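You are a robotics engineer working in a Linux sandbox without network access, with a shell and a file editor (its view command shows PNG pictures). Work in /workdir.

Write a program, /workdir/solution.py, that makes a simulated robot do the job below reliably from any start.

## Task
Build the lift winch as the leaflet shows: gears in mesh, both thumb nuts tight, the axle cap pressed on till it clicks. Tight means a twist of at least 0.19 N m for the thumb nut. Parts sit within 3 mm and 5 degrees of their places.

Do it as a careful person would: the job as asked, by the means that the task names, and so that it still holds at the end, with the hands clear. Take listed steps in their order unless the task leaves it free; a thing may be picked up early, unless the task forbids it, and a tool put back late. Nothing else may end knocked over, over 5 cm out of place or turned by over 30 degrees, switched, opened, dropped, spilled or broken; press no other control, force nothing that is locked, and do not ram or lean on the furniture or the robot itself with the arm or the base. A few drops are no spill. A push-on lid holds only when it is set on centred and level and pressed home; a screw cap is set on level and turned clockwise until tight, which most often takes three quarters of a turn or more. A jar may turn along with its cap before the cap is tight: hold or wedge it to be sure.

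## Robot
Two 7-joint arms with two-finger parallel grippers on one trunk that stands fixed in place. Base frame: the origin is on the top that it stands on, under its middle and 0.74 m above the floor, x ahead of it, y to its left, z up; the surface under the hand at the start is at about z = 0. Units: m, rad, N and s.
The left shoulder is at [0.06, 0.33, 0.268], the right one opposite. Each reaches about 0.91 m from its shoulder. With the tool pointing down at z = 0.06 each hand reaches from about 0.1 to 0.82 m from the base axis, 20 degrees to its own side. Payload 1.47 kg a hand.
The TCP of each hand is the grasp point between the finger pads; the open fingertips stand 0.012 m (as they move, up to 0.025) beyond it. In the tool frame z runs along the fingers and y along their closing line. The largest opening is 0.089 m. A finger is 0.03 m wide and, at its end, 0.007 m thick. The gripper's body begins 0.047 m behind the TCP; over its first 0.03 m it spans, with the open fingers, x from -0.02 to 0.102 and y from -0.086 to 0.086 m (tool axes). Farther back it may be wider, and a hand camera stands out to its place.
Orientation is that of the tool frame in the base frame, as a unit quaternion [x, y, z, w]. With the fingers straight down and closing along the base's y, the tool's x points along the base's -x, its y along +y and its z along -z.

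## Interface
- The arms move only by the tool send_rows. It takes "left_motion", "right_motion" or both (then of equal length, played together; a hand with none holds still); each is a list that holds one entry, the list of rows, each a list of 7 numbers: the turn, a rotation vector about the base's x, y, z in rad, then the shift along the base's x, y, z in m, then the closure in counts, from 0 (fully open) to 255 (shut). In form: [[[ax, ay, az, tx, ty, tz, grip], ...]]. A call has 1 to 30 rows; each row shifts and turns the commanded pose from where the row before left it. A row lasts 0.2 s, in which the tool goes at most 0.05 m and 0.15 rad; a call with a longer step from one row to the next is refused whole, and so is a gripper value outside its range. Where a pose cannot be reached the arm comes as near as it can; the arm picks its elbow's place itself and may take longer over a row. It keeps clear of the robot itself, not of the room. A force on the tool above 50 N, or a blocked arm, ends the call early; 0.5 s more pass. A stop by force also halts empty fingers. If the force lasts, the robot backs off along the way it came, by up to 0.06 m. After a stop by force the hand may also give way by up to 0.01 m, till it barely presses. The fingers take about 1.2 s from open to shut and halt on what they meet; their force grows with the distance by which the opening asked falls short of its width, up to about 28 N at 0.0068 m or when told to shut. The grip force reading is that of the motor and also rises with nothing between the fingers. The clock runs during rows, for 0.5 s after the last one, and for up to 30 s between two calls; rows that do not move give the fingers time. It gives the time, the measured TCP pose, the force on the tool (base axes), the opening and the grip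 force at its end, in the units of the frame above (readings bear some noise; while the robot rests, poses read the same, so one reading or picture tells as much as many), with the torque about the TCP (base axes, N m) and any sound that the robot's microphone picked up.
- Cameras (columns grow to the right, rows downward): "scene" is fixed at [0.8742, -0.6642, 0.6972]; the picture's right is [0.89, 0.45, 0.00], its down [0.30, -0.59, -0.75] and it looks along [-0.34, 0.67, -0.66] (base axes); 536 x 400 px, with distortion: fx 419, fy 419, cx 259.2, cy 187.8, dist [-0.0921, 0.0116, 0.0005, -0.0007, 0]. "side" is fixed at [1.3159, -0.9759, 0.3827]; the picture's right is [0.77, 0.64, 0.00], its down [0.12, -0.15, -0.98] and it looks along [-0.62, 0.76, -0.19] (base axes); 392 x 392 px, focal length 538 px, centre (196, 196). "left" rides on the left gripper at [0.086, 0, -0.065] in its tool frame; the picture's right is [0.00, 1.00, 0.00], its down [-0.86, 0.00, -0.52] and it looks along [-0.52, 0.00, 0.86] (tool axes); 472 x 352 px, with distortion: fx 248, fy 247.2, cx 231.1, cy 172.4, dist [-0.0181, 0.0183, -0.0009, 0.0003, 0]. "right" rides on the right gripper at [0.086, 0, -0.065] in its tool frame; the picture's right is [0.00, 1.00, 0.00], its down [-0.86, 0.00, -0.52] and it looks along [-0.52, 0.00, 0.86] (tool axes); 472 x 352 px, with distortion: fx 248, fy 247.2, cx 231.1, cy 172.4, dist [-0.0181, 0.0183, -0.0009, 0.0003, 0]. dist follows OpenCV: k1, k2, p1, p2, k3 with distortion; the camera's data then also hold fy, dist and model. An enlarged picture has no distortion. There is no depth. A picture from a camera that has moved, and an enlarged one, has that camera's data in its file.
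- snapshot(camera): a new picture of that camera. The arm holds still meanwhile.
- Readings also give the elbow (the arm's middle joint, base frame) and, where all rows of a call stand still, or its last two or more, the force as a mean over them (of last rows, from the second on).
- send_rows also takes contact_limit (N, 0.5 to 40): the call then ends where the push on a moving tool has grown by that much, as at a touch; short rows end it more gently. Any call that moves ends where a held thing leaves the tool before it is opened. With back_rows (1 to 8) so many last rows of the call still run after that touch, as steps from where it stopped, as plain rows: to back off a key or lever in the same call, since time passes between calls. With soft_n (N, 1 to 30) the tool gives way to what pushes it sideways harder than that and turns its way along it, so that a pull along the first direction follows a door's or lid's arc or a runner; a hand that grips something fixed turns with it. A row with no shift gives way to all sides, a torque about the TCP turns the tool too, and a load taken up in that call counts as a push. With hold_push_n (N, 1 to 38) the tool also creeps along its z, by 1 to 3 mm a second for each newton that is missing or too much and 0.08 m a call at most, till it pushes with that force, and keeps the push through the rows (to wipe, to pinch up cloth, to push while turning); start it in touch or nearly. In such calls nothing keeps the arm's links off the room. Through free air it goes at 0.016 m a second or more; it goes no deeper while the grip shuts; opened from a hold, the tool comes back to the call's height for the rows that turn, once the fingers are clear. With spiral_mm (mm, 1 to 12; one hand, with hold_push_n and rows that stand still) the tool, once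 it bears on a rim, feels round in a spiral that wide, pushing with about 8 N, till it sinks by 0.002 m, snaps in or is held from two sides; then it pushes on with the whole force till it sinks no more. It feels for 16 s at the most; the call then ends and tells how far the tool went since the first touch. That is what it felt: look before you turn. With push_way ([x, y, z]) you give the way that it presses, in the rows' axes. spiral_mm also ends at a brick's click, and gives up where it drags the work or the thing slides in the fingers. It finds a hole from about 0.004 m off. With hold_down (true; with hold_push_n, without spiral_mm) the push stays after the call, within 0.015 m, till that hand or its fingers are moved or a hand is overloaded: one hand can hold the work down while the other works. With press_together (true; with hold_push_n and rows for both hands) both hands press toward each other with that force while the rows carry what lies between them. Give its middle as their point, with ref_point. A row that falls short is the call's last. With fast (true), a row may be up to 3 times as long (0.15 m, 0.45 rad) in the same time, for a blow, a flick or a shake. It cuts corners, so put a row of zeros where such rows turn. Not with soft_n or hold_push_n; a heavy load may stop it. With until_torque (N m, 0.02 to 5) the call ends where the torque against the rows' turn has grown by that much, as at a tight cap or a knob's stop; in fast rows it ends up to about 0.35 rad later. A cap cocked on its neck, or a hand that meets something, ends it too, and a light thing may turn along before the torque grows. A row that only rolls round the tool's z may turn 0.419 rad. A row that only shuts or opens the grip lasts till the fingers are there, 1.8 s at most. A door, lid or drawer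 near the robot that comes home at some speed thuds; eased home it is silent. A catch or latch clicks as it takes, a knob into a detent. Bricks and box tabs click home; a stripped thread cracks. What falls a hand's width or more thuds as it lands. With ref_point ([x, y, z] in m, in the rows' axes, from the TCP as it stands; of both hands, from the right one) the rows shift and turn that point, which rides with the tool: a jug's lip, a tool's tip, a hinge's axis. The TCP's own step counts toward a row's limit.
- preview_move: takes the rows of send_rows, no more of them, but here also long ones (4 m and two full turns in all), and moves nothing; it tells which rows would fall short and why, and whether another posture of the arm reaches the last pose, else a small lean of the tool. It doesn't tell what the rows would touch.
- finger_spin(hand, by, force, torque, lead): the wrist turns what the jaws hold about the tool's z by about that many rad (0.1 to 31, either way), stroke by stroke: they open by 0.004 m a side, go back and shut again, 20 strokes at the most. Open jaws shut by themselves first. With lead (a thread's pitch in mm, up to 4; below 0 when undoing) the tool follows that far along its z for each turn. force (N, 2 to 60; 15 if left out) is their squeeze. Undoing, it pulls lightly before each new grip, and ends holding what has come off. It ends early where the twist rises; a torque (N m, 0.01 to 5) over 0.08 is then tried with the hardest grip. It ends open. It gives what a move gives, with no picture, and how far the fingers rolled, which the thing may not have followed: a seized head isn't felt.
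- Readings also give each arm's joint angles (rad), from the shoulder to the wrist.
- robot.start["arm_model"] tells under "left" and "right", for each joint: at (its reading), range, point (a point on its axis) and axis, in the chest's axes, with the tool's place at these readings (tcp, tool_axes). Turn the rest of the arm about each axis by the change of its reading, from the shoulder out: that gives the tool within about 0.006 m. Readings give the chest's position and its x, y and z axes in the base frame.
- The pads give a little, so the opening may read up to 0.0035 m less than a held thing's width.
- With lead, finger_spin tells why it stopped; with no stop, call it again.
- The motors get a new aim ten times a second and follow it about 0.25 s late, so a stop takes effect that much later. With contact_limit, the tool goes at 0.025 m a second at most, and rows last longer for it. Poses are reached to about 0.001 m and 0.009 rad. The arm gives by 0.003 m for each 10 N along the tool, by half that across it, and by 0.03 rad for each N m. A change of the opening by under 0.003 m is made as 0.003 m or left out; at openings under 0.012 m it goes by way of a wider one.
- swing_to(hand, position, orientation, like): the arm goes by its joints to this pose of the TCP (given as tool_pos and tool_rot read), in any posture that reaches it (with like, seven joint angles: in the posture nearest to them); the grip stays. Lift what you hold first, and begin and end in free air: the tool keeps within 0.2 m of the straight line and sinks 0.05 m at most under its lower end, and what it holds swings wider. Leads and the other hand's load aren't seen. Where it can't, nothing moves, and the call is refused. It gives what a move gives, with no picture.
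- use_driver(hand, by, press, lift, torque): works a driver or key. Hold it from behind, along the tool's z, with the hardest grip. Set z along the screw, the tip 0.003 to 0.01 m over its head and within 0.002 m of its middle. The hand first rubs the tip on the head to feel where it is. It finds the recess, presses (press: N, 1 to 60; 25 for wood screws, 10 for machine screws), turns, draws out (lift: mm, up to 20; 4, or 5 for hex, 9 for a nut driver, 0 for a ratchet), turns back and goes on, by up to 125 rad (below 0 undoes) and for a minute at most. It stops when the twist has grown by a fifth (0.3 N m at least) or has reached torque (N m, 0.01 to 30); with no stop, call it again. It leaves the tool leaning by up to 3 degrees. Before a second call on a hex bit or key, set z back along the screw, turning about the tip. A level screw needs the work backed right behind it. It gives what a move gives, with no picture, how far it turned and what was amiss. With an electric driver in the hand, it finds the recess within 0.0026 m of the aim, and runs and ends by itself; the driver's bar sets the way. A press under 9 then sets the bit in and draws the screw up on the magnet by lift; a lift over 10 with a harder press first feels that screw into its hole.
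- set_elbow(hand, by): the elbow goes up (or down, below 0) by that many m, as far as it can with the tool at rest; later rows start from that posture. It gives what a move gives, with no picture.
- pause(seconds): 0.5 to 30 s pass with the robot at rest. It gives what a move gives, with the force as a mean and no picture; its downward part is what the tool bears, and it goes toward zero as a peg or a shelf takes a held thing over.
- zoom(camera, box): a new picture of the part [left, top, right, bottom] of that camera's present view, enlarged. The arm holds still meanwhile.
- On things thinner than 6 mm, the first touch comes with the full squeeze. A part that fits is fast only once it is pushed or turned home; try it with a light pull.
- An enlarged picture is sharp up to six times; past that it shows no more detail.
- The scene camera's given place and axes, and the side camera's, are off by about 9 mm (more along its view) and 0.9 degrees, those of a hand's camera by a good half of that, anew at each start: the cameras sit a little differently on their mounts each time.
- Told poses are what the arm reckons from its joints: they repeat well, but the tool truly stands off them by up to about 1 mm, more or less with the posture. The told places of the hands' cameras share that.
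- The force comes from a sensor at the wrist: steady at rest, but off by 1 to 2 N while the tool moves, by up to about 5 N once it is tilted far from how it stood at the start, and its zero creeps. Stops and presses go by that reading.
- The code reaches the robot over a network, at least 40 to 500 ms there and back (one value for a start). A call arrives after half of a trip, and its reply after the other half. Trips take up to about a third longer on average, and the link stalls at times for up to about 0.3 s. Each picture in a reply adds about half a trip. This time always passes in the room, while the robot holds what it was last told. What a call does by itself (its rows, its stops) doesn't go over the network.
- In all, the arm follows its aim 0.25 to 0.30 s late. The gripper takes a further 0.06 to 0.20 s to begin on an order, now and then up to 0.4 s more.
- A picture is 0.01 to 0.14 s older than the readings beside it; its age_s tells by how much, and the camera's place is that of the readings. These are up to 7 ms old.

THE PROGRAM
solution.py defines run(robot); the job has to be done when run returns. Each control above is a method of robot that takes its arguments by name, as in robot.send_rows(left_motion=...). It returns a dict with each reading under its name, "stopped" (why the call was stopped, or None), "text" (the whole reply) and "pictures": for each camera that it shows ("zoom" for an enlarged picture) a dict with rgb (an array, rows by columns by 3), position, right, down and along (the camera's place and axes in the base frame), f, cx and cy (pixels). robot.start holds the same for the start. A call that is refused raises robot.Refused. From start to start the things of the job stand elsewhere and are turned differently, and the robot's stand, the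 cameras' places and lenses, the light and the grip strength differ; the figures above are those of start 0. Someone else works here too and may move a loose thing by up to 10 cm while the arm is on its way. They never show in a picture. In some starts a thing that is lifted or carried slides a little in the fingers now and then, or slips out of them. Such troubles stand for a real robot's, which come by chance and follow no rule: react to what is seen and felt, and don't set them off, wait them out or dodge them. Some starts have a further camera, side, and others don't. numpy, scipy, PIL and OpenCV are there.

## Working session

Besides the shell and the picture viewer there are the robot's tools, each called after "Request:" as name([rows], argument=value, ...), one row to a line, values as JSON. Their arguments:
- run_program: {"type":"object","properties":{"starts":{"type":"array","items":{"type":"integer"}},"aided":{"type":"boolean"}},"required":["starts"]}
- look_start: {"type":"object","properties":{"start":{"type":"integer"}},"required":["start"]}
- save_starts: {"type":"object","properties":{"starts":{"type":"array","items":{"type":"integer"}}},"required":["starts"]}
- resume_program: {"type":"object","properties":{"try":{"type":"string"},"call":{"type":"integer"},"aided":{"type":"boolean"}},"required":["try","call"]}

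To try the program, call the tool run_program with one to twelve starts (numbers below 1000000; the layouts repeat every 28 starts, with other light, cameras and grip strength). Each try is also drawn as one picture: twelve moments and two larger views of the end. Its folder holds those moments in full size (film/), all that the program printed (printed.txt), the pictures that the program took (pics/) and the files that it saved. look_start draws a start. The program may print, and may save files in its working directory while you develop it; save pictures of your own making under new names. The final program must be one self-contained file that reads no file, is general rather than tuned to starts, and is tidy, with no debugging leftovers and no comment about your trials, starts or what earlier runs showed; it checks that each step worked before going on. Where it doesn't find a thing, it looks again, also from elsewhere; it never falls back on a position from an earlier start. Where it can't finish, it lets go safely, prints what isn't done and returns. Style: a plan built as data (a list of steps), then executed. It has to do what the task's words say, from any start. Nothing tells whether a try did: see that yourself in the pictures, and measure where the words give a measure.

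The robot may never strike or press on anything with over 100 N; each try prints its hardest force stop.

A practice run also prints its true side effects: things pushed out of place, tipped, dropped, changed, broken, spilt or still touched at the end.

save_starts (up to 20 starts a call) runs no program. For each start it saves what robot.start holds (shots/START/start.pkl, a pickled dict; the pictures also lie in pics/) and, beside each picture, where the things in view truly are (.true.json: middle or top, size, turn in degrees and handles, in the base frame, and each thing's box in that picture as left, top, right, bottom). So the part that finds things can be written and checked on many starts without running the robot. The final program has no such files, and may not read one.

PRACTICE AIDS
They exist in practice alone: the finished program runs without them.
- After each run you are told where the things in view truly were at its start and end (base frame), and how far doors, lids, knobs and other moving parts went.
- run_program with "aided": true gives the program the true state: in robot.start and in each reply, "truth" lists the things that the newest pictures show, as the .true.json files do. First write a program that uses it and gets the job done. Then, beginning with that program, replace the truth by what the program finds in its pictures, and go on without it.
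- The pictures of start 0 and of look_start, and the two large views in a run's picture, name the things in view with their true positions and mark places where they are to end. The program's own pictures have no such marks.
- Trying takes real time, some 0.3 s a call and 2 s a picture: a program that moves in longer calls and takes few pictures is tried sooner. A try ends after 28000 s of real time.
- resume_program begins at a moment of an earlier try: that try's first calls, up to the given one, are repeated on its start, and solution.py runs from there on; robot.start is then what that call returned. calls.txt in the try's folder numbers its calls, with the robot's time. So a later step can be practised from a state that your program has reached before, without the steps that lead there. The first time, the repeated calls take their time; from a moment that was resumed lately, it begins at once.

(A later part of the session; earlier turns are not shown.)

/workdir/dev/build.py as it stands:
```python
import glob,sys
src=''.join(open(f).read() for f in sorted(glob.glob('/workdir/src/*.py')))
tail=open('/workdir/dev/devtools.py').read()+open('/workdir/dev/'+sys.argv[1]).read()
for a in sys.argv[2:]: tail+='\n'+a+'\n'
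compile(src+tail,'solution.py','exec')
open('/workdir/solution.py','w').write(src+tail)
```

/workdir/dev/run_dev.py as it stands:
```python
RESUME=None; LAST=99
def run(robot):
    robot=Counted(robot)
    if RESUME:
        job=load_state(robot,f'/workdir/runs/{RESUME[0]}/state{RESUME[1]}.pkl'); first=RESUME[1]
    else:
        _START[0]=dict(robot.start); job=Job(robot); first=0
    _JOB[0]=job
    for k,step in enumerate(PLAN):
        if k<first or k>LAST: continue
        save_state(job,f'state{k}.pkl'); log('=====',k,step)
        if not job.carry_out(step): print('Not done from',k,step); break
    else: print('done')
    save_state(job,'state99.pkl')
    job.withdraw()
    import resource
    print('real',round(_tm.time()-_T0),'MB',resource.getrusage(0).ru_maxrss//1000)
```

```bash
cd /workdir; sed -n 300,600p src/j_job.py
```

```text
            self.eyes.survey()
        for arm in self.arms:
            if arm.part:
                self.set_down(arm)

    def withdraw(self):
        """Let go of anything still held and take the hands away from the work."""
        for _ in range(3):
            try:
                self.recover(look=False)
                for arm in self.arms:
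                    arm.park()
                return
            except Trouble as trouble:
                print(f"withdrawing: {trouble}")

    # The steps of the plan

    def find(self, _):
        self.eyes.first_look()

    def calibrate(self, step):
        self.eyes.calibrate(next(arm for arm in self.arms if arm.hand in step.subject))

    def survey(self, _):
        self.eyes.survey()

    def fit(self, step):
        """Bring the part onto its pins and down to its seat."""
        world, part = self.world, self.choose(step)
        for _ in range(5):
            arm = self.eyes.inspect(part)
            if step.is_met_by(part.kind, inverse(world.base.frame) @ part.frame):
                return self.book(part, step, inverse(world.base.frame) @ part.frame)
            sweep = step.wiggle + (45, 22, -22, -45) * bool(step.square_of)
            transfer = self.plan(arm, lambda each: plan_transfer(each, part, world.base.frame @ step.place, sweep))
            if transfer:
                break
            self.relocate(arm, part)
        else:
            raise Trouble(f"the {part.name} cannot be brought into a pose to take it from")
        arm, seat = transfer.arm, inverse(world.base.frame) @ transfer.goal
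        self.pick(part, transfer)
        self.thread(arm, step, seat)
        felt = self.bring_home(arm, step)
        if felt and step.square_of:
            arm.twist(arm.aim @ arm.hold, wrap(step.pointing - heading(self.held_pose(arm)[:3, 0])), until_torque=0.2)
        reached = self.held_pose(arm)
        log("reached", felt, reached)
        self.let_go(arm)
        part.frame = world.base.frame @ step.place @ turn("z", heading(reached[:3, 0]) - step.pointing)
        self.eyes.sight_base(arm)
        seen, score = self.eyes.gauge(arm, part, inverse(world.base.frame) @ part.frame)
        if not (felt and score > 0.25 and step.is_met_by(part.kind, seen)):
            part.frame = world.base.frame @ seen
            self.eyes.inspect(part)
            seen = inverse(world.base.frame) @ part.frame
            if not step.is_met_by(part.kind, seen):
                raise Trouble(f"the {part.name} has not gone home")
        self.book(part, step, seen)

    def tighten(self, step):
        """Spin the nut down its stud till the twist rises."""
        nut = self.fitted_at(step)
        centred = [grasp for grasp in grasps(nut.kind, 0) if abs(grasp.tool[0, 3]) < 0.1 * MM]
        arm, stance = self.go_over(nut, step, min(centred, key=lambda grasp: grasp.cost), (60, 30, -30, -60))
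        nut.seat = self.eyes.gauge(arm, nut, step.place)[0]
        height = max(step.seat, nut.seat[2, 3] / MM)
        for _ in range(6):
            lift = shift(z=max(0, height - step.seat) * MM)
            arm.check(arm.glide_true(self.world.base.frame @ lift @ stance, contact_limit=5))
            stopped = arm.call("finger_spin", hand=arm.hand, by=31, force=20, torque=0.28, lead=1.0)["stopped"]
            arm.aim = arm.tool
            height = step.seat + (inverse(self.world.base.frame) @ arm.tool - stance)[2, 3] / MM
            log("spun", stopped, height, self.readings.get("fingers rolled"), arm.force, inverse(self.world.base.frame @ stance) @ arm.tool)
            if stopped:
                break
        arm.set_fingers(arm.width + APPROACH_PLAY)
        arm.rise()
        self.eyes.sight_base(arm)
        seen, _ = self.eyes.gauge(arm, nut, step.place)
        if "torque" not in (stopped or "") or not step.is_met_by(nut.kind, seen):
            raise Trouble(f"the nut is not tight on the plate ({stopped})")
        self.book(nut, step, seen)

    def press(self, step):
        """Press the cap home with the shut fingers' tips."""
        cap = self.fitted_at(step)
        tips = shift(z=cap.kind.height * MM) @ DOWN @ shift(z=-fingertip(0))
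        arm, stance = self.go_over(cap, step, Grasp(np.eye(4), tips, 0, tuple(range(0, 360, 15)), 0))
        arm.set_fingers(0)
        arm.glide_true(self.world.base.frame @ stance, contact_limit=3)
        log("on cap", inverse(self.world.base.frame @ stance) @ arm.tool, arm.force)
        arm.follow([arm.aim] * 20, hold_push_n=38)
        clicked = "click" in self.readings["text"]
        log("pressed", inverse(self.world.base.frame @ stance) @ arm.tool, arm.force, self.readings["text"][-300:])
        arm.rise()
        arm.set_fingers(50 * MM)
        self.eyes.sight_base(arm)
        seen, _ = self.eyes.gauge(arm, cap, step.place)
        if not clicked and seen[2, 3] > (step.seat + 1) * MM:
            raise Trouble("the cap has not clicked")
        self.book(cap, step, seen)

    # Their parts

    def choose(self, step):
        """The loose part to use for the step."""
        parts = [part for part in self.world.loose() if part.name == step.subject]
        if all(part.frame is None for part in parts):
            self.eyes.survey()
        parts = [part for part in parts if part.frame is not None]
        if not parts:
            raise Hopeless(f"the {step.subject} is nowhere to be seen")
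        place = (self.world.base.frame @ step.place)[:3, 3]
        return min(parts, key=lambda part: np.linalg.norm(part.middle - place))

    def fitted_at(self, step):
        return min((part for part in self.world.fitted() if part.name == step.subject),
                   key=lambda part: np.linalg.norm((part.seat - step.place)[:3, 3]))

    def book(self, part, step, seen):
        part.seat = step.place @ turn("z", heading(seen[:3, 0]) - step.pointing)
        self.world.place_base(self.world.base.frame)

    def plan(self, arm, planner):
        """The planner's result for this arm, or for the other one if that is clearly better."""
        first = planner(arm)
        second = planner(arm.other) if first is None or first.cost > 2 else None
        return second if second and (first is None or second.cost < first.cost - 1) else first

    def relocate(self, arm, part):
        """Stand the part up on a clear spot, or else clear away what keeps the hand from it."""
        transfer = self.plan(arm, lambda each: plan_handling(each, part))
        if transfer is None and self.world.bumps:
            return self.world.bumps.clear()
        if transfer is None:
            others = [other for other in self.world.loose() if other is not part and other.frame is not None]
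            other = min(others, key=lambda other: np.linalg.norm(other.middle - part.middle), default=None)
            if other and np.linalg.norm(other.middle - part.middle) < other.shape.radius + 0.08:
                part, arm = other, self.eyes.inspect(other)
                transfer = self.plan(arm, lambda each: plan_handling(each, part))
        if transfer is None:
            raise Hopeless(f"the hands cannot get at the {part.name}")
        self.pick(part, transfer)
        self.set_down(transfer.arm)

    def pick(self, part, transfer):
        arm, tool, width = transfer.arm, transfer.pick, transfer.grasp.width
        log("plan", part.name, arm.hand, transfer.cost, width, transfer.grasp.tool, tool, transfer.goal)
        way, planned = way_out(tool), inverse(tool) @ part.frame
        arm.set_fingers(width + APPROACH_PLAY)
        arm.travel(arm.raised(tool, way), tool)
        over = apply(part.frame, part.shape.corners)[:, 2].max() + 25 * MM - arm.lowest(tool)
        arm.check(arm.glide(pose(way * min(over, arm.lowest(arm.aim) - arm.lowest(tool)) / way[2]) @ tool, contact_limit=6))
        change = self.eyes.last_look(arm, part)
        part.frame, tool = change @ part.frame, change @ tool
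        for rest in (6 * MM, 0):
            if arm.glide_true(pose(way * rest) @ tool, contact_limit=4):
                if (arm.tool - tool)[:3, 3] @ way > 2.5 * MM:
                    self.world.bumps.append(Thing("bump", under_fingers(arm.opening), "any", frame=arm.tool))
                    arm.check("a finger met something")
                arm.glide(pose(way * 0.7 * MM) @ arm.aim)
                break
        hold = inverse(arm.tool) @ part.frame
        hold[:3, :3], hold[1, 3] = planned[:3, :3], planned[1, 3]
        arm.width = width
        arm.set_fingers(0)
        log("gripped", part.name, arm.opening, width, inverse(tool) @ arm.tool, arm.force)
        if not width - 4.5 * MM < arm.opening < width + 2 * MM:
            arm.set_fingers(width + APPROACH_PLAY)
            raise Trouble(f"the fingers did not close on the {part.name}")
        arm.part, arm.hold, part.frame, part.not_at = part, hold, None, []
        arm.check(arm.glide(pose(way * 25 * MM) @ arm.aim, contact_limit=12))
        arm.rise()

    def set_down(self, arm):
        self.eyes.sight_held_part(arm)
        tool = plan_landing(arm)
        if tool is None:
            raise Trouble(f"there is no place to set the {arm.part.name} down")
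        log("landing", tool, tool @ arm.hold)
        self.world.clear_spots.sort(key=lambda spot: np.linalg.norm((spot - (tool @ arm.hold)[:3, 3])[:2]) < 0.03)
        arm.travel(arm.raised(tool, way_out(tool)), tool)
        arm.glide_true(pose(-way_out(tool) * 8 * MM) @ tool, contact_limit=3)
        log("landed", inverse(tool) @ arm.tool, arm.force)
        self.let_go(arm)

    def let_go(self, arm):
        arm.part.frame, arm.part = arm.tool @ arm.hold, None
        arm.set_fingers(arm.width + RELEASE_PLAY + MM)
        arm.rise()

    def go_over(self, part, step, grasp, sweep=()):
        """Bring a hand over a part on the base. Returns the arm and its stance against the base."""
        goal, options = self.world.base.frame @ step.place, []
        for arm in self.arms:
            cost, tool = best_stance(arm, part, goal, grasp, APPROACH_PLAY, np.inf, sweep)
            options.append((cost + 0.5 * arm.is_parked(), arm, tool))
        _, arm, tool = min(options, key=lambda option: option[0])
        if tool is None:
            raise Hopeless(f"the hands cannot get at the {part.name}")
        stance, arm.width = inverse(self.world.base.frame) @ tool, grasp.width
        arm.set_fingers(max(grasp.width + APPROACH_PLAY, 30 * MM))
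        arm.travel(shift(z=12 * MM) @ arm.raised(tool), tool)
        self.eyes.sight_base(arm)
        return arm, stance

    def held_pose(self, arm):
        """The held part's pose against the base."""
        return inverse(self.world.base.frame) @ arm.tool @ arm.hold

    def height(self, arm):
        return self.held_pose(arm)[2, 3] / MM

    def over_seat(self, arm, seat, height):
        """The tool pose that has the held part over its seat, its underside at that height (mm)."""
        return self.world.base.frame @ shift(z=height * MM - seat[2, 3]) @ seat @ inverse(arm.hold)

    def lift(self, arm, by, **options):
        """Move the held part along its pin, by so many mm."""
        return arm.glide(pose(self.world.base.frame[:3, 2] * by * MM) @ arm.aim, **options)

    def thread(self, arm, step, seat):
        """Hold the part over its pins and feel for its way onto them."""
        arm.travel(arm.raised(self.over_seat(arm, seat, step.top + 16)), self.over_seat(arm, seat, step.seat))
        arm.glide(self.over_seat(arm, seat, step.top + 16), contact_limit=4)
        self.eyes.sight_held_part(arm)
        self.eyes.sight_base(arm)
        if step.square_of:
            shaft = next(part for part in self.world.fitted() if part.name == step.square_of)
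            shaft.seat, _ = self.eyes.gauge(arm, shaft, shaft.seat)
            seat = seat @ turn("z", wrap(heading(shaft.seat[:3, 0]) - step.pointing, 90))
        final = self.over_seat(arm, seat, step.seat)
        if (slant(final) > 25 or arm.chain.solve(final, arm.joints) is None
                or self.world.room(gripper(arm.width + RELEASE_PLAY / 2), final) < -1.5 * MM):
            raise Trouble(f"the {arm.part.name} has slid too far in the fingers")
        meets = step.meets or step.top
        entry = min(8, 0.6 * (meets - step.seat))
        arm.glide_true(self.over_seat(arm, seat, step.top + 8), contact_limit=3)
        hunch = Hunch(self.over_seat(arm, seat, meets) @ arm.hold, arm.tool, step.holes)
        for touch in range(14):
            change = hunch.best()
            if not arm.glide_true(change @ self.over_seat(arm, seat, meets + 3), contact_limit=4):
                arm.glide_true(change @ self.over_seat(arm, seat, meets - entry - 3), contact_limit=5)
            log("touch", inverse(seat) @ inverse(self.world.base.frame) @ change @ self.world.base.frame @ seat, inverse(seat) @ self.held_pose(arm), self.height(arm), arm.force)
            early = self.height(arm) - meets + 0.5
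            if early < -entry:
                return
            hunch.missed(arm.tool @ arm.hold)
            self.lift(arm, 3)
            if touch == 0 and 2.5 < abs(early) < 9:
                arm.correct_depth(early * MM)
                hunch = Hunch(self.over_seat(arm, seat, meets) @ arm.hold, arm.tool, step.holes)
        raise Trouble(f"the {arm.part.name} does not find its pin")

    def bring_home(self, arm, step):
        """Slide the threaded part down, turning it where it is held up. Returns whether it got there."""
        for degrees in np.diff((0, 0, *step.wiggle)):
            if degrees:
                self.lift(arm, 3)
                arm.twist(arm.aim @ arm.hold, degrees)
            for limit in (6, 9, 12):
                self.lift(arm, step.seat - 5 - self.height(arm), contact_limit=limit)
                log("lowered", degrees, limit, self.held_pose(arm), arm.force)
                if self.height(arm) < step.seat + 3.5:
                    return True
                sideways = (arm.force - arm.idle_force) * (1, 1, 0)
                if np.linalg.norm(sideways) > 1.2:
                    arm.glide(pose(sideways * 0.2 * MM + unit(sideways) * 0.3 * MM) @ arm.aim)
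                elif step.wiggle:
                    break
        return False
```

```bash
cd /workdir; cat src/c_fitting.py src/d_search.py
```

```text
# --------------------------------------------------------------------------------------
# Pictures, and fitting shapes to them
# --------------------------------------------------------------------------------------

class Camera:
    """How a camera truly sits, as a correction to its told pose."""

    def __init__(self):
        self.correction = np.eye(4)


class View:
    """One picture, freed of distortion. blinds are (volume, pose) pairs that hide things."""

    def __init__(self, picture, camera, blinds=()):
        self.camera, self.blinds = camera, list(blinds)
        self.f = float(picture["f"])
        self.centre = np.array([picture["cx"], picture["cy"]], float) - 0.5
        self.rgb = np.ascontiguousarray(picture["rgb"])
        if picture.get("dist") is not None:
            lens = np.array([[self.f, 0, self.centre[0]], [0, self.f, self.centre[1]], [0, 0, 1]])
            true_lens = lens.copy()
            true_lens[1, 1] = picture.get("fy", self.f)
            self.rgb = cv2.undistort(self.rgb, true_lens, np.array(picture["dist"], float), None, lens)
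        axes = np.array([picture["right"], picture["down"], picture["along"]]).T
        self.told = pose(picture["position"], Rotation.from_matrix(axes).as_matrix())
        self.size = np.array(self.rgb.shape[1::-1])
        self.cache = {}

    @property
    def pose(self):
        return self.told @ self.camera.correction

    @property
    def eye(self):
        return self.pose[:3, 3]

    def project(self, points):
        local = apply(inverse(self.pose), points)
        return local[..., :2] / np.maximum(local[..., 2:], 1e-3) * self.f + self.centre

    def scale(self, point):
        """Pixels per metre at the point."""
        return self.f / max(apply(inverse(self.pose), point)[2], 0.02)

    def rays(self, pixels):
        flat = (np.asarray(pixels, float) - self.centre) / self.f
        return unit(np.concatenate([flat, np.ones_like(flat[..., :1])], -1) @ self.pose[:3, :3].T)

    def on_level(self, pixels, z):
        rays = self.rays(pixels)
        return self.eye + rays * (z - self.eye[2]) / np.minimum(rays[..., 2:], -1e-3)

    def shows(self, points, blinds=(), border=3):
        pixels = self.project(points)
        shown = ((pixels > border) & (pixels < self.size - 1 - border)).all(1)
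        for volume, frame in [*self.blinds, *blinds]:
            back = inverse(frame)
            local, eye = apply(back, points), apply(back, self.eye)
            off_line = np.linalg.norm(np.cross(unit(local - eye), volume.middle - eye), axis=1)
            near = shown & (off_line < volume.radius)
            shown[near] = ~volume.hides(local[near], eye)
        return shown

    def smooth(self, sigma):
        """The picture blurred, on a scale that gives dark and bright edges a like weight."""
        sigma = 0.7 * 2.0 ** max(0, round(np.log2(sigma / 0.7)))
        if sigma not in self.cache:
            blurred = cv2.GaussianBlur(self.rgb.astype(np.float32), (0, 0), sigma)
            self.cache[sigma] = np.log(blurred + 60)
        return self.cache[sigma]


def stitch(tiles):
    """Join enlarged pictures that were taken from one place into a single picture."""
    f = tiles[0]["f"]
    spans = np.array([[-tile["cx"], -tile["cy"], tile["rgb"].shape[1] - tile["cx"],
                       tile["rgb"].shape[0] - tile["cy"]] for tile in tiles])
    spans *= f / np.array([[tile["f"]] for tile in tiles])
    centre = -spans[:, :2].min(0)
    width, height = (spans[:, 2:].max(0) + centre).astype(int)
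    rgb = np.zeros((height, width, 3), np.uint8)
    for border in (cv2.BORDER_REPLICATE, cv2.BORDER_TRANSPARENT):
        for tile, span in zip(tiles, spans):
            scale = f / tile["f"]
            x, y = span[:2] + centre + (scale - 1) / 2
            cv2.warpAffine(tile["rgb"], np.array([[scale, 0, x], [0, scale, y]]), (width, height), rgb,
                           cv2.INTER_LINEAR, border)
    return dict(tiles[0], rgb=rgb, cx=centre[0], cy=centre[1])


def sample(image, pixels):
    grid = pixels.astype(np.float32)
    return cv2.remap(image, grid[..., 0], grid[..., 1], cv2.INTER_LINEAR, None, cv2.BORDER_REPLICATE)


def seen_edges(shape, frame, view, blinds=()):
    """The shape's edge samples in the view: points in its own frame, pixels and edge normals."""
    chosen = shape.edges(apply(inverse(frame), view.eye))
    chosen = chosen[view.shows(apply(frame, shape.points[chosen]), blinds)]
    points = shape.points[chosen]
    pixels = view.project(apply(frame, points))
    along = unit(view.project(apply(frame, points + shape.tangents[chosen] * 0.1 * MM)) - pixels)
    return points, pixels, along[:, ::-1] * (1, -1)


def edges_across(view, pixels, normals, reach):
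    """The three best edges within reach of each pixel along its normal: offsets and weights."""
    step = max(0.6, reach / 10)
    count = int(np.ceil(reach / step)) + 2
    image = view.smooth(step)
    offsets = np.arange(-count, count + 1) * step
    line = pixels[:, None] + offsets[:, None] * normals[:, None]
    aside = normals[:, None, ::-1] * (1, -1) * step
    left, middle, right = (sample(image, line + aside * k) for k in (-1, 0, 1))
    profile = (left + middle + right) / 3
    across = np.linalg.norm(profile[:, 2:] - profile[:, :-2], axis=2)
    along = np.linalg.norm(right - left, axis=2)[:, 1:-1]
    before, here, after = across[:, :-2], across[:, 1:-1], across[:, 2:]
    straight = np.clip(1.25 - 1.6 * along[:, 1:-1] / (here + 1e-6), 0, 1)
    strength = here ** 2 / (here ** 2 + 0.05 ** 2) * straight
    strength *= (here > before) & (here >= after) & (here > 0.25 * across.max(1, keepdims=True))
    places = offsets[2:-2] + step * 0.5 * (before - after) / np.minimum(before - 2 * here + after, -1e-6)
    best = np.argsort(-strength * np.exp(-0.5 * (offsets[2:-2] / reach) ** 2), 1)[:, :3]
    return np.take_along_axis(places, best, 1), np.take_along_axis(strength, best, 1)


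class Matches:
    """A shape's edge samples in one view, each with the picture's edges near it."""

    def __init__(self, shape, frame, view, reach, blinds=(), fixed=False):
        self.view, self.fixed = view, frame if fixed else None
        self.points, self.pixels, self.normals = seen_edges(shape, frame, view, blinds)
        self.scale = view.scale(apply(frame, shape.middle))
        self.reach = max(reach * self.scale, 1.8)
        if len(self.points):
            self.offsets, self.weights = edges_across(view, self.pixels, self.normals, self.reach)

    def errors(self, frame, tolerance):
        """Each sample's distance to its likeliest edge in pixels, and the trust in it."""
        moved = ((self.view.project(apply(frame, self.points)) - self.pixels) * self.normals).sum(1)
        errors = self.offsets - moved[:, None]
        trust = self.weights / (1 + (errors / tolerance) ** 2) ** 2
        best = trust.argmax(1)[:, None]
        return np.take_along_axis(errors, best, 1)[:, 0], np.take_along_axis(trust, best, 1)[:, 0]

    def slopes(self, frame, middle):
        """How the samples move with the shape (about its middle) and with the camera."""
        camera = self.view.pose
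        world = apply(frame, self.points)
        local = apply(inverse(camera), world)
        depth = local[:, 2:]
        inward = -(self.normals * local[:, :2]).sum(1, keepdims=True) / depth
        pull = np.hstack([self.normals, inward]) * self.view.f / depth
        push = pull @ camera[:3, :3].T * (self.fixed is None)
        return np.hstack([push, np.cross(world - middle, push), -pull, -np.cross(local, pull)])


def fit(shape, frame, views, reaches=(3, 1.5, 0.7), blinds=(), leeway=(20, 30), axes=np.eye(3),
        camera=None, anchors=()):
    """Move the shape till its edges lie on the pictures' edges, searched within reaches (mm).

    leeway is how far the first pose may be off, in mm and degrees, as a whole or along and
    about the axes. Given a camera, its correction is fitted too, also to the anchors: known
    (shape, pose, view). Returns the pose and the share of the edges that the pictures bear out.
    """
    first = frame
    stiffness = np.diag(np.repeat([1, 1, 20 * MM, 0.05], 3) ** -2.0)
    for block, spread in ((slice(0, 3), np.multiply(leeway[0], MM)), (slice(3, 6), np.radians(leeway[1]))):
        stiffness[block, block] = axes * spread ** -2.0 @ axes.T
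    free = 12 if camera else 6
    for reach in reaches:
        matches = [Matches(shape, frame, view, reach * MM, blinds) for view in views]
        matches += [Matches(*anchor, reach * MM, fixed=True) for anchor in anchors]
        matches = [match for match in matches if len(match.points)]
        for narrowing in (0.8, 0.5, 0.35, 0.35):
            middle = apply(frame, shape.middle)
            drift = np.r_[middle - apply(first, shape.middle), rotation_between(first, frame), np.zeros(6)]
            curvature, gradient = stiffness.copy(), -stiffness @ drift
            for match in matches:
                tolerance, place = match.reach * narrowing, frame if match.fixed is None else match.fixed
                errors, trust = match.errors(place, tolerance)
                slopes = match.slopes(place, middle)
                slopes[:, 6:] *= match.view.camera is camera
                weighted = slopes.T * trust / (2 * tolerance) ** 2
                curvature += weighted @ slopes
                gradient += weighted @ errors
            step = np.linalg.solve(curvature[:free, :free], gradient[:free])
            frame = pose(middle) @ nudge(step) @ pose(-middle) @ frame
            if camera:
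                camera.correction = camera.correction @ nudge(step[6:])
    trust = [match.errors(frame, max(1.2, 0.6 * MM * match.scale))[1] for match in matches if match.fixed is None]
    return frame, float(sum(map(np.sum, trust)) / (sum(map(len, trust)) + 10))


# --------------------------------------------------------------------------------------
# Searching pictures for shapes
# --------------------------------------------------------------------------------------

DIRECTIONS = 8


def ramp(value, start, end):
    return np.clip((value - start) / (end - start), 0, 1)


def tint(rgb, colour):
    """How well each pixel fits the colour, from 0 to 1."""
    red, green, blue = np.moveaxis(np.log(rgb.astype(np.float32) + 8), -1, 0)
    warmth, yellow, light = red - green, green - blue, np.exp(green) - 8
    ruddy = ramp(warmth - 0.35 * yellow, 0.12, 0.3)
    neutral = ramp(warmth, 0.36, 0.26) * ramp(yellow, -0.2, -0.1)
    return {
        "red": lambda: ruddy,
        "blue": lambda: ramp(-yellow - warmth, 0.08, 0.25),
        "gold": lambda: np.maximum(ramp(yellow, 0.52, 0.72) * (1 - ruddy), 0.7 * ramp(light, 225, 245)),
        "wood": lambda: ramp(warmth, 0, 0.07) * ramp(yellow, 0.12, 0.22) * ramp(yellow, 1.0, 0.75) * (1 - ruddy),
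        "black": lambda: neutral * ramp(yellow, 0.6, 0.4) * ramp(light, 125, 60),
        "white": lambda: neutral * ramp(yellow, 0.36, 0.22) * ramp(warmth, -0.09, -0.01) * ramp(light, 70, 130),
        "any": lambda: np.ones_like(light),
        "green": lambda: ramp(warmth, 0.12, 0.04) * neutral * ramp(light, 230, 170),
    }[colour]()


class Maps:
    """A picture, shrunk by a power of two, as maps of edges by direction and of colours."""

    def __init__(self, rgb, level):
        self.rgb, self.shrink, self.tints = rgb, 2 ** level, {}
        for _ in range(level):
            self.rgb = cv2.pyrDown(self.rgb)
        image = np.log(cv2.GaussianBlur(self.rgb.astype(np.float32), (0, 0), 0.8) + 60)
        dx, dy = (cv2.Sobel(image, -1, *order, ksize=3) / 4 for order in ((1, 0), (0, 1)))
        energy = (dx * dx + dy * dy).sum(2) + 0.08 ** 2
        self.slant = (dx * dx - dy * dy).sum(2) / energy, (2 * dx * dy).sum(2) / energy
        self.strength = np.hypot(*self.slant)

    def edges(self):
        disc, maps = cv2.getStructuringElement(cv2.MORPH_ELLIPSE, (3, 3)), []
        for angle in np.arange(DIRECTIONS) * 2 * np.pi / DIRECTIONS:
            along = self.slant[0] * np.float32(np.cos(angle)) + self.slant[1] * np.float32(np.sin(angle))
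            along = np.maximum(along, 0) ** 3 / (self.strength ** 2 + 1e-6)
            maps.append(cv2.GaussianBlur(cv2.dilate(along, disc), (0, 0), 1))
        maps = np.array(maps)
        return np.uint8(np.clip(maps - 0.4 * np.roll(maps, DIRECTIONS // 2, 0), 0, 1) * 255)

    def tint(self, colour):
        if colour not in self.tints:
            self.tints[colour] = np.uint8(tint(cv2.GaussianBlur(self.rgb, (3, 3), 0), colour) * 255)
        return self.tints[colour]

    def read(self, view, maps, layers, points, offsets):
        """Per offset, the sum of the maps at the points so shifted, and how many are in view."""
        lens = np.array([[view.f, 0, view.centre[0]], [0, view.f, view.centre[1]], [0, 0, self.shrink]])
        lens = lens @ view.pose[:3, :3].T
        x, y, depth = np.float32(lens @ (points - view.eye).T)[:, None] + np.float32(lens @ offsets.T)[..., None]
        depth = np.maximum(depth, 1e-3)
        x, y = (x / depth + 0.5).astype(np.int32), (y / depth + 0.5).astype(np.int32)
        height, width = self.rgb.shape[:2]
        inside = (x > 0) & (x < width) & (y > 0) & (y < height)
        values = maps.ravel()[((layers * height + y) * width + x) * inside] * inside
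        return values.sum(1) / 255, inside.sum(1)


def maps_of(view, point, grain):
    """The view's maps in which grain (m) at the point takes up two or three pixels."""
    level = max(0, round(np.log2(view.scale(point) * grain / 2.5)))
    if ("maps", level) not in view.cache:
        view.cache["maps", level] = Maps(view.rgb, level)
    return view.cache["maps", level]


def lattice(reach, spacing, third=(0,)):
    """Points in a disc, at each of the heights."""
    line = np.arange(-(reach // spacing), reach // spacing + 1) * spacing
    points = np.array(list(itertools.product(line, line, third)))
    return points[np.hypot(points[:, 0], points[:, 1]) <= reach + spacing / 2]


def colour_factor(share):
    return 0.2 + 0.8 * ramp(share, 0.1, 0.65)


def scan(thing, frame, offsets, views, grain):
    """A rough score for the thing at the frame, for each shift of it."""
    sums = np.zeros((2, 2, len(offsets)))
    for view in views:
        maps, eye = maps_of(view, apply(frame, thing.shape.middle), grain), apply(inverse(frame), view.eye)
        chosen = thing.shape.edges(eye, 70)
        points = apply(frame, thing.shape.points[chosen])
        along = view.project(points + thing.shape.tangents[chosen] @ frame[:3, :3].T * MM) - view.project(points)
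        layers = np.round(np.arctan2(along[:, 0], -along[:, 1]) / np.pi * DIRECTIONS).astype(np.int32) % DIRECTIONS
        core = apply(frame, thing.shape.core)
        for total, images, which, where in ((sums[0], maps.edges, layers, points),
                                            (sums[1], maps.tint(thing.colour), 0, core)):
            found, count = maps.read(view, images, which, where, offsets)
            total += found, count + 0.1 * (len(where) - count)
    edges, colour = sums[:, 0] / (sums[:, 1] + 1)
    return edges * colour_factor(colour)


def colour_share(thing, frame, views, blinds):
    core = apply(frame, thing.shape.core)
    pixels = [(view, view.project(core[view.shows(core, blinds)])) for view in views]
    shares = [tint(sample(view.rgb, found[None])[0], thing.colour) for view, found in pixels if len(found)]
    return np.concatenate(shares).mean() if shares else 0.0


def refine(thing, frame, views, grain, blinds=(), **options):
    """The thing's pose near the frame, and a score from 0 to 1."""
    reaches = [reach for reach in grain / MM * np.array([1.6, 1, 0.5, 0.25, 0.12]) if reach > 0.45]
    frame, edges = fit(thing.shape, frame, views, reaches, blinds, **options)
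    return frame, edges * colour_factor(colour_share(thing, frame, views, blinds))


def best_of(found):
    """The (pose, score) with the highest score."""
    return max(found, key=lambda entry: entry[1], default=(None, 0.0))


def locate(thing, frames, offsets, views, grain, blinds=(), tries=4, allowed=None, **options):
    """The best (pose, score) among the frames, each shifted by each of the offsets."""
    rough = []
    for frame in frames:
        scores = scan(thing, frame, offsets, views, grain)
        for _ in range(1 + tries // len(frames)):
            best = scores.argmax()
            rough.append((scores[best], pose(offsets[best]) @ frame))
            scores[np.linalg.norm(offsets - offsets[best], axis=1) < 3 * grain] = 0
    rough = [frame for _, frame in sorted(rough, key=lambda entry: -entry[0])]
    rough = itertools.islice(filter(allowed, rough) if allowed else rough, tries)
    found = [refine(thing, frame, views, grain, blinds, **options) for frame in rough]
    return best_of(entry for entry in found if not allowed or allowed(entry[0]))


@functools.cache
def resting_poses(kind, upright):
    """Ways for a part to stand, or else to lean or lie, on z = 0 with its middle over the origin."""
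    step = np.clip(np.degrees(6 * MM / kind.shape.radius), 12, 26)
    rolls = np.arange(0, kind.period or 1, 15 if upright else 45)
    tilts = [0] if upright else np.linspace(0, 90, round(90 / step) + 1)[1:]
    if not upright and not kind.reversible:
        tilts = [*tilts, *(180 - tilts[-2::-1]), 180]
    if kind.flats and not upright:
        tilts, rolls = (22, 90, 158, 180), (0, 90, 180, 270)
    frames = []
    for tilt in tilts:
        around = 360 if kind.flats and tilt else 360 * np.sin(np.radians(tilt)) + 1
        for bearing, roll in itertools.product(np.linspace(0, 360, int(around / step) + 1, endpoint=False), rolls):
            frame = turn("z", bearing) @ turn("y", tilt) @ turn("z", roll) @ pose(-kind.shape.middle)
            frames.append(shift(z=-apply(frame, kind.shape.bulk.corners)[:, 2].min()) @ frame)
    return frames


def blurred_at(image, pixels, sigma):
    small = cv2.resize(np.float32(image), None, fx=0.25, fy=0.25, interpolation=cv2.INTER_AREA)
    columns, rows = np.minimum(pixels // 4, np.array(small.shape[::-1]) - 1).astype(int).T
    return cv2.GaussianBlur(small, (0, 0), sigma / 4)[rows, columns]


def promise(views, area, blinds, colour, size):
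    """How much each point of the area looks like something of that colour and size."""
    total, witnesses = np.zeros((2, len(area)))
    for view in views:
        middle = view.on_level(view.centre, 0)
        maps, shown = maps_of(view, middle, 2 * MM), view.shows(area, blinds, 12)
        pixels, spread = view.project(area[shown]) / maps.shrink, size * view.scale(middle) / maps.shrink
        strength, *leanings = (blurred_at(each, pixels, spread / 2) for each in (maps.strength, *maps.slant))
        share = blurred_at(maps.tint(colour), pixels, spread / 5) / 255
        total[shown] += np.sqrt(np.abs(strength - np.hypot(*leanings))) * (np.minimum(share, 0.8) + 0.05)
        witnesses += shown
    return total / (witnesses + 0.5)


def peaks(area, values, apart, count):
    """The points of the area with the highest values, no two of them close together."""
    values, found = values.copy(), []
    for _ in range(count):
        found.append(area[values.argmax()] * (1, 1, 0))
        values[np.hypot(*(area - found[-1])[:, :2].T) < apart] = -np.inf
    return found
```

```bash
cd /workdir; python dev/build.py run_dev.py LAST=6 "Job.ATTEMPTS=2"
```

```text
(no output)
```

Request:
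run_program(starts=[8])

```text
start 8: the program ran to its end; ended at 228 s after 157 calls; force stops 0; side effects: none; picture: runs/022_start8/film.png
truly, at the start (base frame, m): winch base middle [0.465, -0.07, 0.061], turned 90.0 degrees; double gear middle [0.403, -0.243, 0.023], turned 11.0 degrees; drive pinion middle [0.378, -0.068, 0.049], turned -45.0 degrees; brass collar middle [0.271, -0.367, 0.006], turned 111.0 degrees; drum gear middle [0.588, -0.263, 0.021], turned 68.0 degrees; string drum middle [0.539, -0.337, 0.026], turned 23.0 degrees; white spacer middle [0.473, 0.245, 0.026], turned -130.0 degrees; black pillar middle [0.44, 0.121, 0.038], turned -97.0 degrees; black pillar middle [0.602, 0.205, 0.038], turned -129.0 degrees; top plate middle [0.6, -0.07, 0.025], turned 90.0 degrees; winch crank middle [0.674, -0.347, 0.029], turned 135.0 degrees; thumb nut middle [0.552, 0.086, 0.018], turned 131.0 degrees; thumb nut middle [0.516, 0.314, 0.006], turned 112.0 degrees; axle cap middle [0.693, 0.153, 0.007], turned 79.0 degrees; winch leaflet middle [0.198, 0.016, 0.133], turned 81.0 degrees; winch project board middle [0.525, -0.07, 0.011], turned 90.0 degrees
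truly, at the end (base frame, m): winch base middle [0.465, -0.07, 0.061], turned 90.0 degrees; double gear middle [0.465, -0.07, 0.037], turned -3.0 degrees; drive pinion middle [0.465, -0.106, 0.063], turned -57.0 degrees; brass collar middle [0.465, -0.033, 0.032], turned 112.0 degrees; drum gear middle [0.588, -0.263, 0.021], turned 68.0 degrees; string drum middle [0.539, -0.337, 0.026], turned 23.0 degrees; white spacer middle [0.473, 0.245, 0.026], turned -130.0 degrees; black pillar middle [0.44, 0.121, 0.038], turned -97.0 degrees; black pillar middle [0.602, 0.205, 0.038], turned -129.0 degrees; top plate middle [0.6, -0.07, 0.025], turned 90.0 degrees; winch crank middle [0.674, -0.347, 0.029], turned 135.0 degrees; thumb nut middle [0.552, 0.086, 0.018], turned 131.0 degrees; thumb nut middle [0.516, 0.314, 0.006], turned 112.0 degrees; axle cap middle [0.693, 0.153, 0.007], turned 79.0 degrees; orange t-shirt middle [0.18, -0.544, 0.039], its own corners (two of the hem, then the upper outer ends) [[0.185, -0.463, 0.006], [0.203, -0.539, 0.005], [0.082, -0.56, 0.005], [0.253, -0.483, 0.007]], the middle of its top edge [0.128, -0.636, 0.006], 17% lying open; wash tub middle [0.17, -0.535, 0.043], turned 90.0 degrees
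done
real 275 MB 586
```

```bash
cd /workdir; dev/lg 022_start8
```

```text
0s c0 ===== 0 find: board, leaflet and base
8s c7 scene project board 0.4076 [502.0 -72.4 0 0 0 0.3]
8s c7 near project board 0.4719 [525.4 -69.3 0 0 0 0.5] #1
8s c7 scene leaflet 0.4336 [250.7 -11.9 0 0 0 -4.8]
8s c7 near leaflet 0.285 [278.7 3.1 0 0 0 -4.6] #2
8s c7 near base 0.4014 [463.0 -69.6 12.0 0 0 90.6]
8s c7 ===== 1 calibrate: left camera
26s c21 calibrated left [0.65 0.71 0.62 0.66 0.66] [465.2 -69.5 11.8 -0.1 0 90.0] [1.1 1.3 2.9 -0.3 -0.3 0.1] [0.4, 0.56]
26s c21 ===== 2 calibrate: right camera
45s c35 calibrated right [0.57 0.65 0.53 0.61 0.51] [464.5 -70.1 10.9 0 0 90.0] [3.3 0.7 3.7 0.1 -0.6 0.3] [0.51, 0.47]
45s c35 ===== 3 survey: parts
77s c78 fixture winch base 0.569 [0.5 -0.4 -0.2 0 0 0]
77s c78 fixture project board 0.4323 [-0.4 -0.5 -0.1 0 0 -0.6]
77s c78 fixture leaflet 0.2298 [12.3 -5.2 0 0 0 -2.1]
77s c78 fixture far leaflet 0.4137 [14.4 -0.8 0 0 0 -4.0]
77s c78 search double gear True 0.4104 [403.3 -242.8 9.7 1.1 -2.0 -3.5]
77s c78 search drum gear True 0.3606 [588.4 -263.0 12.0 -0.6 0.8 70.5]
77s c78 search drive pinion True 0.4432 [377.8 -67.6 10.7 -0.1 0 44.9]
77s c78 search string drum True 0.489 [539.5 -337.1 10.2 -0.3 -0.5 0.6]
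77s c78 search winch crank True 0.3473 [682.3 -354.8 10.2 0.4 -0.4 134.4]
77s c78 search top plate True 0.6464 [600.3 -69.6 21.2 -0.3 -0.2 90.0]
77s c78 search black pillar True 0.6987 [602.3 205.3 11.9 0 -0.1 4.0]
77s c78 search black pillar True 0.7055 [439.9 121.5 11.6 0 0.3 5.0]
77s c78 search thumb nut True 0.666 [516.0 314.3 -0.6 0.3 0.7 2.6]
77s c78 search thumb nut True 0.5419 [551.9 86.3 10.9 0 0.6 -1.5]
77s c78 search white spacer True 0.5762 [473.6 245.5 11.6 0.1 -0.6 -0.6]
77s c78 search brass collar True 0.4705 [270.3 -367.1 -2.3 -0.7 0.7 1.3]
77s c78 search axle cap True 0.4909 [693.5 153.6 -0.5 1.4 -1.1 -2.3]
77s c78 search winch crank False 0.3473 [682.3 -354.8 10.2 0.4 -0.4 134.4]
77s c78 surveyed #3
77s c78 ===== 4 fit: double gear (blue)
113s c83 candidates [(0, np.float32(0.49)), (177, np.float32(0.31)), (0, np.float32(0.53)), (174, np.float32(0.32))]
113s c83 inspected double gear right 0.5273 [402.6 -242.9 11.1 0 0 -0.6] [403.3 -242.8 9.7 1.1 -2.0 -3.5] #4
113s c83 plan double gear right 0.49 0.0276 [0 0 38.2 0 180.0 0] [402.6 -242.9 49.3 -142.2 110.3 0] [464.9 -69.6 24.7 0 0 -14.9]
124s c87 last look 0.4752 [-0.1 0.1 0 0 0 0] #5
128s c90 gripped double gear 0.0277 0.0276 [0.2 0.6 0 0.1 -0.5 0.5] [ 0.1  0.1 -0.5]
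136s c95 in hand 0.4961 [-0.8 0.2 0.3 0 0.7 -0.1] 0.4528 [-5.8 0 6.0 0 -3.5 -0.1] #6
136s c96 base 0.5943 [-0.5 0.4 0.6 0 0 0] #7
140s c99 touch [0 0.1 0 0 0 0] [0.4 0.2 47.1 0 0 0.2] 61.11 [-0.2  0.  -0.6]
143s c100 lowered 0 6 [0.3 -0.6 13.4 0 0 -104.8] [-0.2  0.1 -0.1]
143s c100 reached True [0.3 -0.6 13.4 0 0 -104.8]
146s c103 base 0.6119 [0.1 0.1 -0.1 0 0 0] #8
146s c104 gauged double gear 0.4466 [-0.2 -0.2 14.2 0 0 -104.9] #9
146s c104 ===== 5 fit: brass collar (red)
151s c108 candidates [(1, np.float32(0.76)), (1, np.float32(0.77)), (1, np.float32(0.77))]
151s c108 inspected brass collar right 0.7713 [270.9 -366.8 -1.0 0 0 17.9] [270.3 -367.1 -2.3 -0.7 0.7 1.3] #10
151s c108 plan brass collar right 3.66 0.016 [-7.5 0 30.3 0 180.0 0] [272.5 -359.4 29.3 -140.0 -113.1 0] [464.4 -33.5 25.3 0 0 30.1]
161s c112 last look 0.6943 [-0.2 0.2 0 0 0 0] #11
166s c115 gripped brass collar 0.0156 0.016 [0.1 -0.5 -0.7 0.1 0.1 0.4] [ 0.  -0.1 -0.6]
176s c120 in hand 0.7308 [0.2 -0.1 0.4 0 -0.9 0] 0.7504 [-0.7 -0.1 1.6 0 -1.7 0] #12
176s c121 base 0.5826 [0.1 -0.2 0.1 0 0 -0.1] #13
180s c124 touch [0 -0.1 0 0 0 0] [0.2 -0.3 47.7 0 -0.3 0.3] 61.74 [-0.3 -0.5 -0.9]
183s c125 lowered 0 6 [36.5 -0.4 13.1 -0.2 -0.3 -59.8] [-0.3 -0.3 -0.1]
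183s c125 reached True [36.5 -0.4 13.1 -0.2 -0.3 -59.8]
186s c128 base 0.5859 [-0.4 0 -0.2 0 0 0] #14
186s c129 gauged brass collar 0.6067 [37.0 -0.3 14.1 0 0 -60.2] #15
186s c129 ===== 6 fit: drive pinion (yellow)
191s c133 candidates [(0, np.float32(0.61)), (0, np.float32(0.62)), (0, np.float32(0.5)), (0, np.float32(0.6)), (180, np.float32(0.44)), (0, np.float32(0.61)), (180, np.float32(0.43))]
191s c133 inspected drive pinion right 0.6173 [377.6 -68.1 11.3 0 0 42.6] [377.8 -67.6 10.7 -0.1 0 44.9] #16
191s c133 plan drive pinion right 0.4053 0.014 [0 0 62.5 0 180.0 0] [377.6 -68.1 73.8 174.8 42.9 0] [464.6 -106.9 25.1 0 0 30.0]
199s c137 last look 0.568 [-0.1 0.1 0 0 0 0] #17
205s c140 gripped drive pinion 0.0133 0.014 [-0.2 -0.2 -0.1 -0.1 0 0.2] [ 0.3 -0.3 -0.6]
212s c145 in hand 0.4553 [-1.4 0.5 0.4 0 0.7 -3.2] 0.4524 [-5.9 0.4 3.1 0 -0.4 -3.0] #18
212s c146 base 0.645 [0.4 0.1 0.3 0 0 0] #19
216s c149 touch [-0.1 0 0 0 0 0] [-0.7 -0.3 72.9 0 0.2 0.3] 86.93 [ 0.3 -0.1 -0.5]
219s c150 lowered 0 6 [-36.5 0.3 22.5 -0.1 -0.2 -59.7] [-0.8 -1.  -0.2]
222s c152 lowered 0 9 [-36.7 0.2 13.3 -0.1 -0.2 -59.7] [ 0.1 -0.2  0.2]
222s c152 reached True [-36.7 0.2 13.3 -0.1 -0.2 -59.7]
224s c155 base 0.6616 [0.1 0.3 -0.6 0 0 0] #20
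224s c156 gauged drive pinion 0.4837 [-36.4 -0.3 14.1 0 0 -56.6] #21
```

```bash
cd /workdir; cp runs/022_start8/state99.pkl runs/022_start8/state7.pkl; tail -3 runs/022_start8/calls.txt | cut -c1-200; python dev/build.py run_dev.py "RESUME=('022_start8',7)" "Job.ATTEMPTS=2"; export OMP_NUM_THREADS=1 OPENBLAS_NUM_THREADS=1
```

```text
155 224.2 s zoom
156 224.5 s zoom
157 227.7 s swing_to
```

Request:
resume_program(try="022_start8", call=156)

```text
start 8: the program ran to its end; ended at 301 s after 43 calls; force stops 0; side effects: none; picture: runs/023_start8/film.png
truly, at the start (base frame, m): winch base middle [0.465, -0.07, 0.061], turned 90.0 degrees; double gear middle [0.403, -0.243, 0.023], turned 11.0 degrees; drive pinion middle [0.378, -0.068, 0.049], turned -45.0 degrees; brass collar middle [0.271, -0.367, 0.006], turned 111.0 degrees; drum gear middle [0.588, -0.263, 0.021], turned 68.0 degrees; string drum middle [0.539, -0.337, 0.026], turned 23.0 degrees; white spacer middle [0.473, 0.245, 0.026], turned -130.0 degrees; black pillar middle [0.44, 0.121, 0.038], turned -97.0 degrees; black pillar middle [0.602, 0.205, 0.038], turned -129.0 degrees; top plate middle [0.6, -0.07, 0.025], turned 90.0 degrees; winch crank middle [0.674, -0.347, 0.029], turned 135.0 degrees; thumb nut middle [0.552, 0.086, 0.018], turned 131.0 degrees; thumb nut middle [0.516, 0.314, 0.006], turned 112.0 degrees; axle cap middle [0.693, 0.153, 0.007], turned 79.0 degrees; winch leaflet middle [0.198, 0.016, 0.133], turned 81.0 degrees; winch project board middle [0.525, -0.07, 0.011], turned 90.0 degrees
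truly, at the end (base frame, m): winch base middle [0.465, -0.07, 0.061], turned 90.0 degrees; double gear middle [0.465, -0.07, 0.037], turned -3.0 degrees; drive pinion middle [0.465, -0.106, 0.063], turned -57.0 degrees; drum gear middle [0.465, -0.033, 0.047], turned 60.0 degrees; string drum middle [0.458, -0.295, 0.026], turned 16.0 degrees; white spacer middle [0.473, 0.245, 0.026], turned -130.0 degrees; black pillar middle [0.44, 0.121, 0.038], turned -97.0 degrees; black pillar middle [0.602, 0.205, 0.038], turned -129.0 degrees; top plate middle [0.6, -0.07, 0.025], turned 90.0 degrees; winch crank middle [0.674, -0.347, 0.029], turned 135.0 degrees; thumb nut middle [0.552, 0.086, 0.018], turned 131.0 degrees; thumb nut middle [0.516, 0.314, 0.006], turned 112.0 degrees; axle cap middle [0.693, 0.153, 0.007], turned 79.0 degrees; orange t-shirt middle [0.18, -0.544, 0.039], its own corners (two of the hem, then the upper outer ends) [[0.185, -0.463, 0.006], [0.203, -0.539, 0.005], [0.082, -0.56, 0.005], [0.253, -0.483, 0.007]], the middle of its top edge [0.128, -0.636, 0.006], 17% lying open; wash tub middle [0.17, -0.535, 0.043], turned 90.0 degrees; shirt tray middle [0.41, 0.29, -0.103], turned 90.0 degrees
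fit: string drum (red): the string drum is no longer under the hand
fit: string drum (red): the string drum is not where it was seen
Not done from 8 fit: string drum (red)
real 296 MB 126
```

```bash
cd /workdir; dev/lg 023_start8; ls runs/023_start8/dbg; cat dev/mont.py
```

```text
224s c156 ===== 7 fit: drum gear (red)
229s c160 candidates [(0, np.float32(0.64)), (0, np.float32(0.55)), (0, np.float32(0.43)), (0, np.float32(0.67)), (177, np.float32(0.36)), (0, np.float32(0.65)), (177, np.float32(0.35))]
229s c160 inspected drum gear right 0.6716 [587.8 -262.9 11.1 0 0 159.8] [588.4 -263.0 12.0 -0.6 0.8 70.5] #1
229s c160 plan drum gear right 1.641 0.0516 [0 0 27.3 0 180.0 0] [587.8 -262.9 38.3 132.9 121.3 0] [464.3 -33.3 36.9 0 0 150.0]
238s c164 last look 0.6101 [0 0.4 0.1 0 0 0] #2
244s c167 gripped drum gear 0.0517 0.0516 [0.4 -0.6 -0.6 -0.5 0 0] [ 0.2  0.  -0.3]
251s c172 in hand 0.6002 [-0.8 0.2 0.3 0 0.2 1.1] 0.6041 [-0.9 0.2 0.5 0 0 1.3] #3
251s c173 base 0.5661 [-0.7 -0.5 -0.1 0 0 0] #4
255s c176 touch [0 0.1 0 0 0 0] [-0.4 -0.1 35.3 -0.3 -0.2 -0.1] 61.3 [ 0.1 -0.3 -0.8]
257s c177 lowered 0 6 [36.3 -0.3 25.7 -0.2 -0.3 59.9] [-0.2 -0.5  0.5]
257s c177 reached True [36.3 -0.3 25.7 -0.2 -0.3 59.9]
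260s c180 base 0.5911 [0.4 0.2 0.1 0 0 0] #5
260s c181 gauged drum gear 0.5158 [36.3 -0.2 24.7 0 0 60.7] #6
260s c181 ===== 8 fit: string drum (red)
266s c185 candidates [(0, np.float32(0.59)), (180, np.float32(0.36)), (0, np.float32(0.59)), (0, np.float32(0.6))]
266s c185 inspected string drum right 0.5976 [538.9 -336.6 11.6 0 0 0.4] [539.5 -337.1 10.2 -0.3 -0.5 0.6] #7
266s c185 plan string drum right 0.3164 0.04 [0 0 29.4 0 180.0 0] [538.9 -336.6 41.0 166.5 -68.3 0] [464.6 -33.7 46.9 0 0 120.0]
277s c189 last look 0.02732 [0 -0.1 0 0 0 0] #8
277s c189 TROUBLE the string drum is no longer under the hand
284s c194 candidates [(2, np.float32(0.03)), (179, np.float32(0.03)), (9, np.float32(0.03)), (29, np.float32(0.05))]
288s c196 candidates [(2, np.float32(0.03)), (178, np.float32(0.03)), (2, np.float32(0.03)), (126, np.float32(0.08))]
294s c198 candidates [(2, np.float32(0.02)), (178, np.float32(0.02)), (1, np.float32(0.03)), (126, np.float32(0.06))]
294s c198 inspected string drum right 0.05232 [530.6 -374.7 45.4 -97.7 91.4 46.8] [538.9 -336.6 11.6 0 0 0.4] #9
294s c198 TROUBLE the string drum is not where it was seen
001.pkl
001_0_inspected.jpg
001_1_inspected.jpg
002.pkl
002_0_last_look.jpg
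003.pkl
003_0_in_hand.jpg
004.pkl
004_0_base.jpg
005.pkl
005_0_base.jpg
006.pkl
006_0_gauged.jpg
007.pkl
007_0_inspected.jpg
007_1_inspected.jpg
008.pkl
008_0_last_look.jpg
009.pkl
009_0_inspected.jpg
009_1_inspected.jpg
009_2_inspected.jpg
009_3_inspected.jpg
import sys, glob
from PIL import Image, ImageDraw
def mont(files,out,cols=3,scale=1.0):
    ims=[Image.open(f).convert('RGB') if isinstance(f,str) else Image.fromarray(f) for f in files]
    w=int(max(i.width for i in ims)*scale); h=int(max(i.height for i in ims)*scale)
    rows=(len(ims)+cols-1)//cols
    W=Image.new('RGB',(w*cols,h*rows))
    for k,im in enumerate(ims):
        if scale!=1: im=im.resize((int(im.width*scale),int(im.height*scale)),Image.LANCZOS)
        d=ImageDraw.Draw(im); lab=files[k].split('/')[-1][:-4] if isinstance(files[k],str) else str(k)
        d.rectangle([0,0,7*len(lab),11],fill=(0,0,0)); d.text((1,0),lab,fill=(255,255,0))
        W.paste(im,(w*(k%cols),h*(k//cols)))
    W.save(out)
if __name__=='__main__':
    mont(sys.argv[4:],'/workdir/pics/'+sys.argv[1]+'.png',int(sys.argv[2]),float(sys.argv[3]))
```

```bash
cd /workdir; python dev/build.py run_dev.py "RESUME=('023_start8',8)" "Job.ATTEMPTS=4"; grep -c . runs/023_start8/calls.txt
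```

```text
199
```

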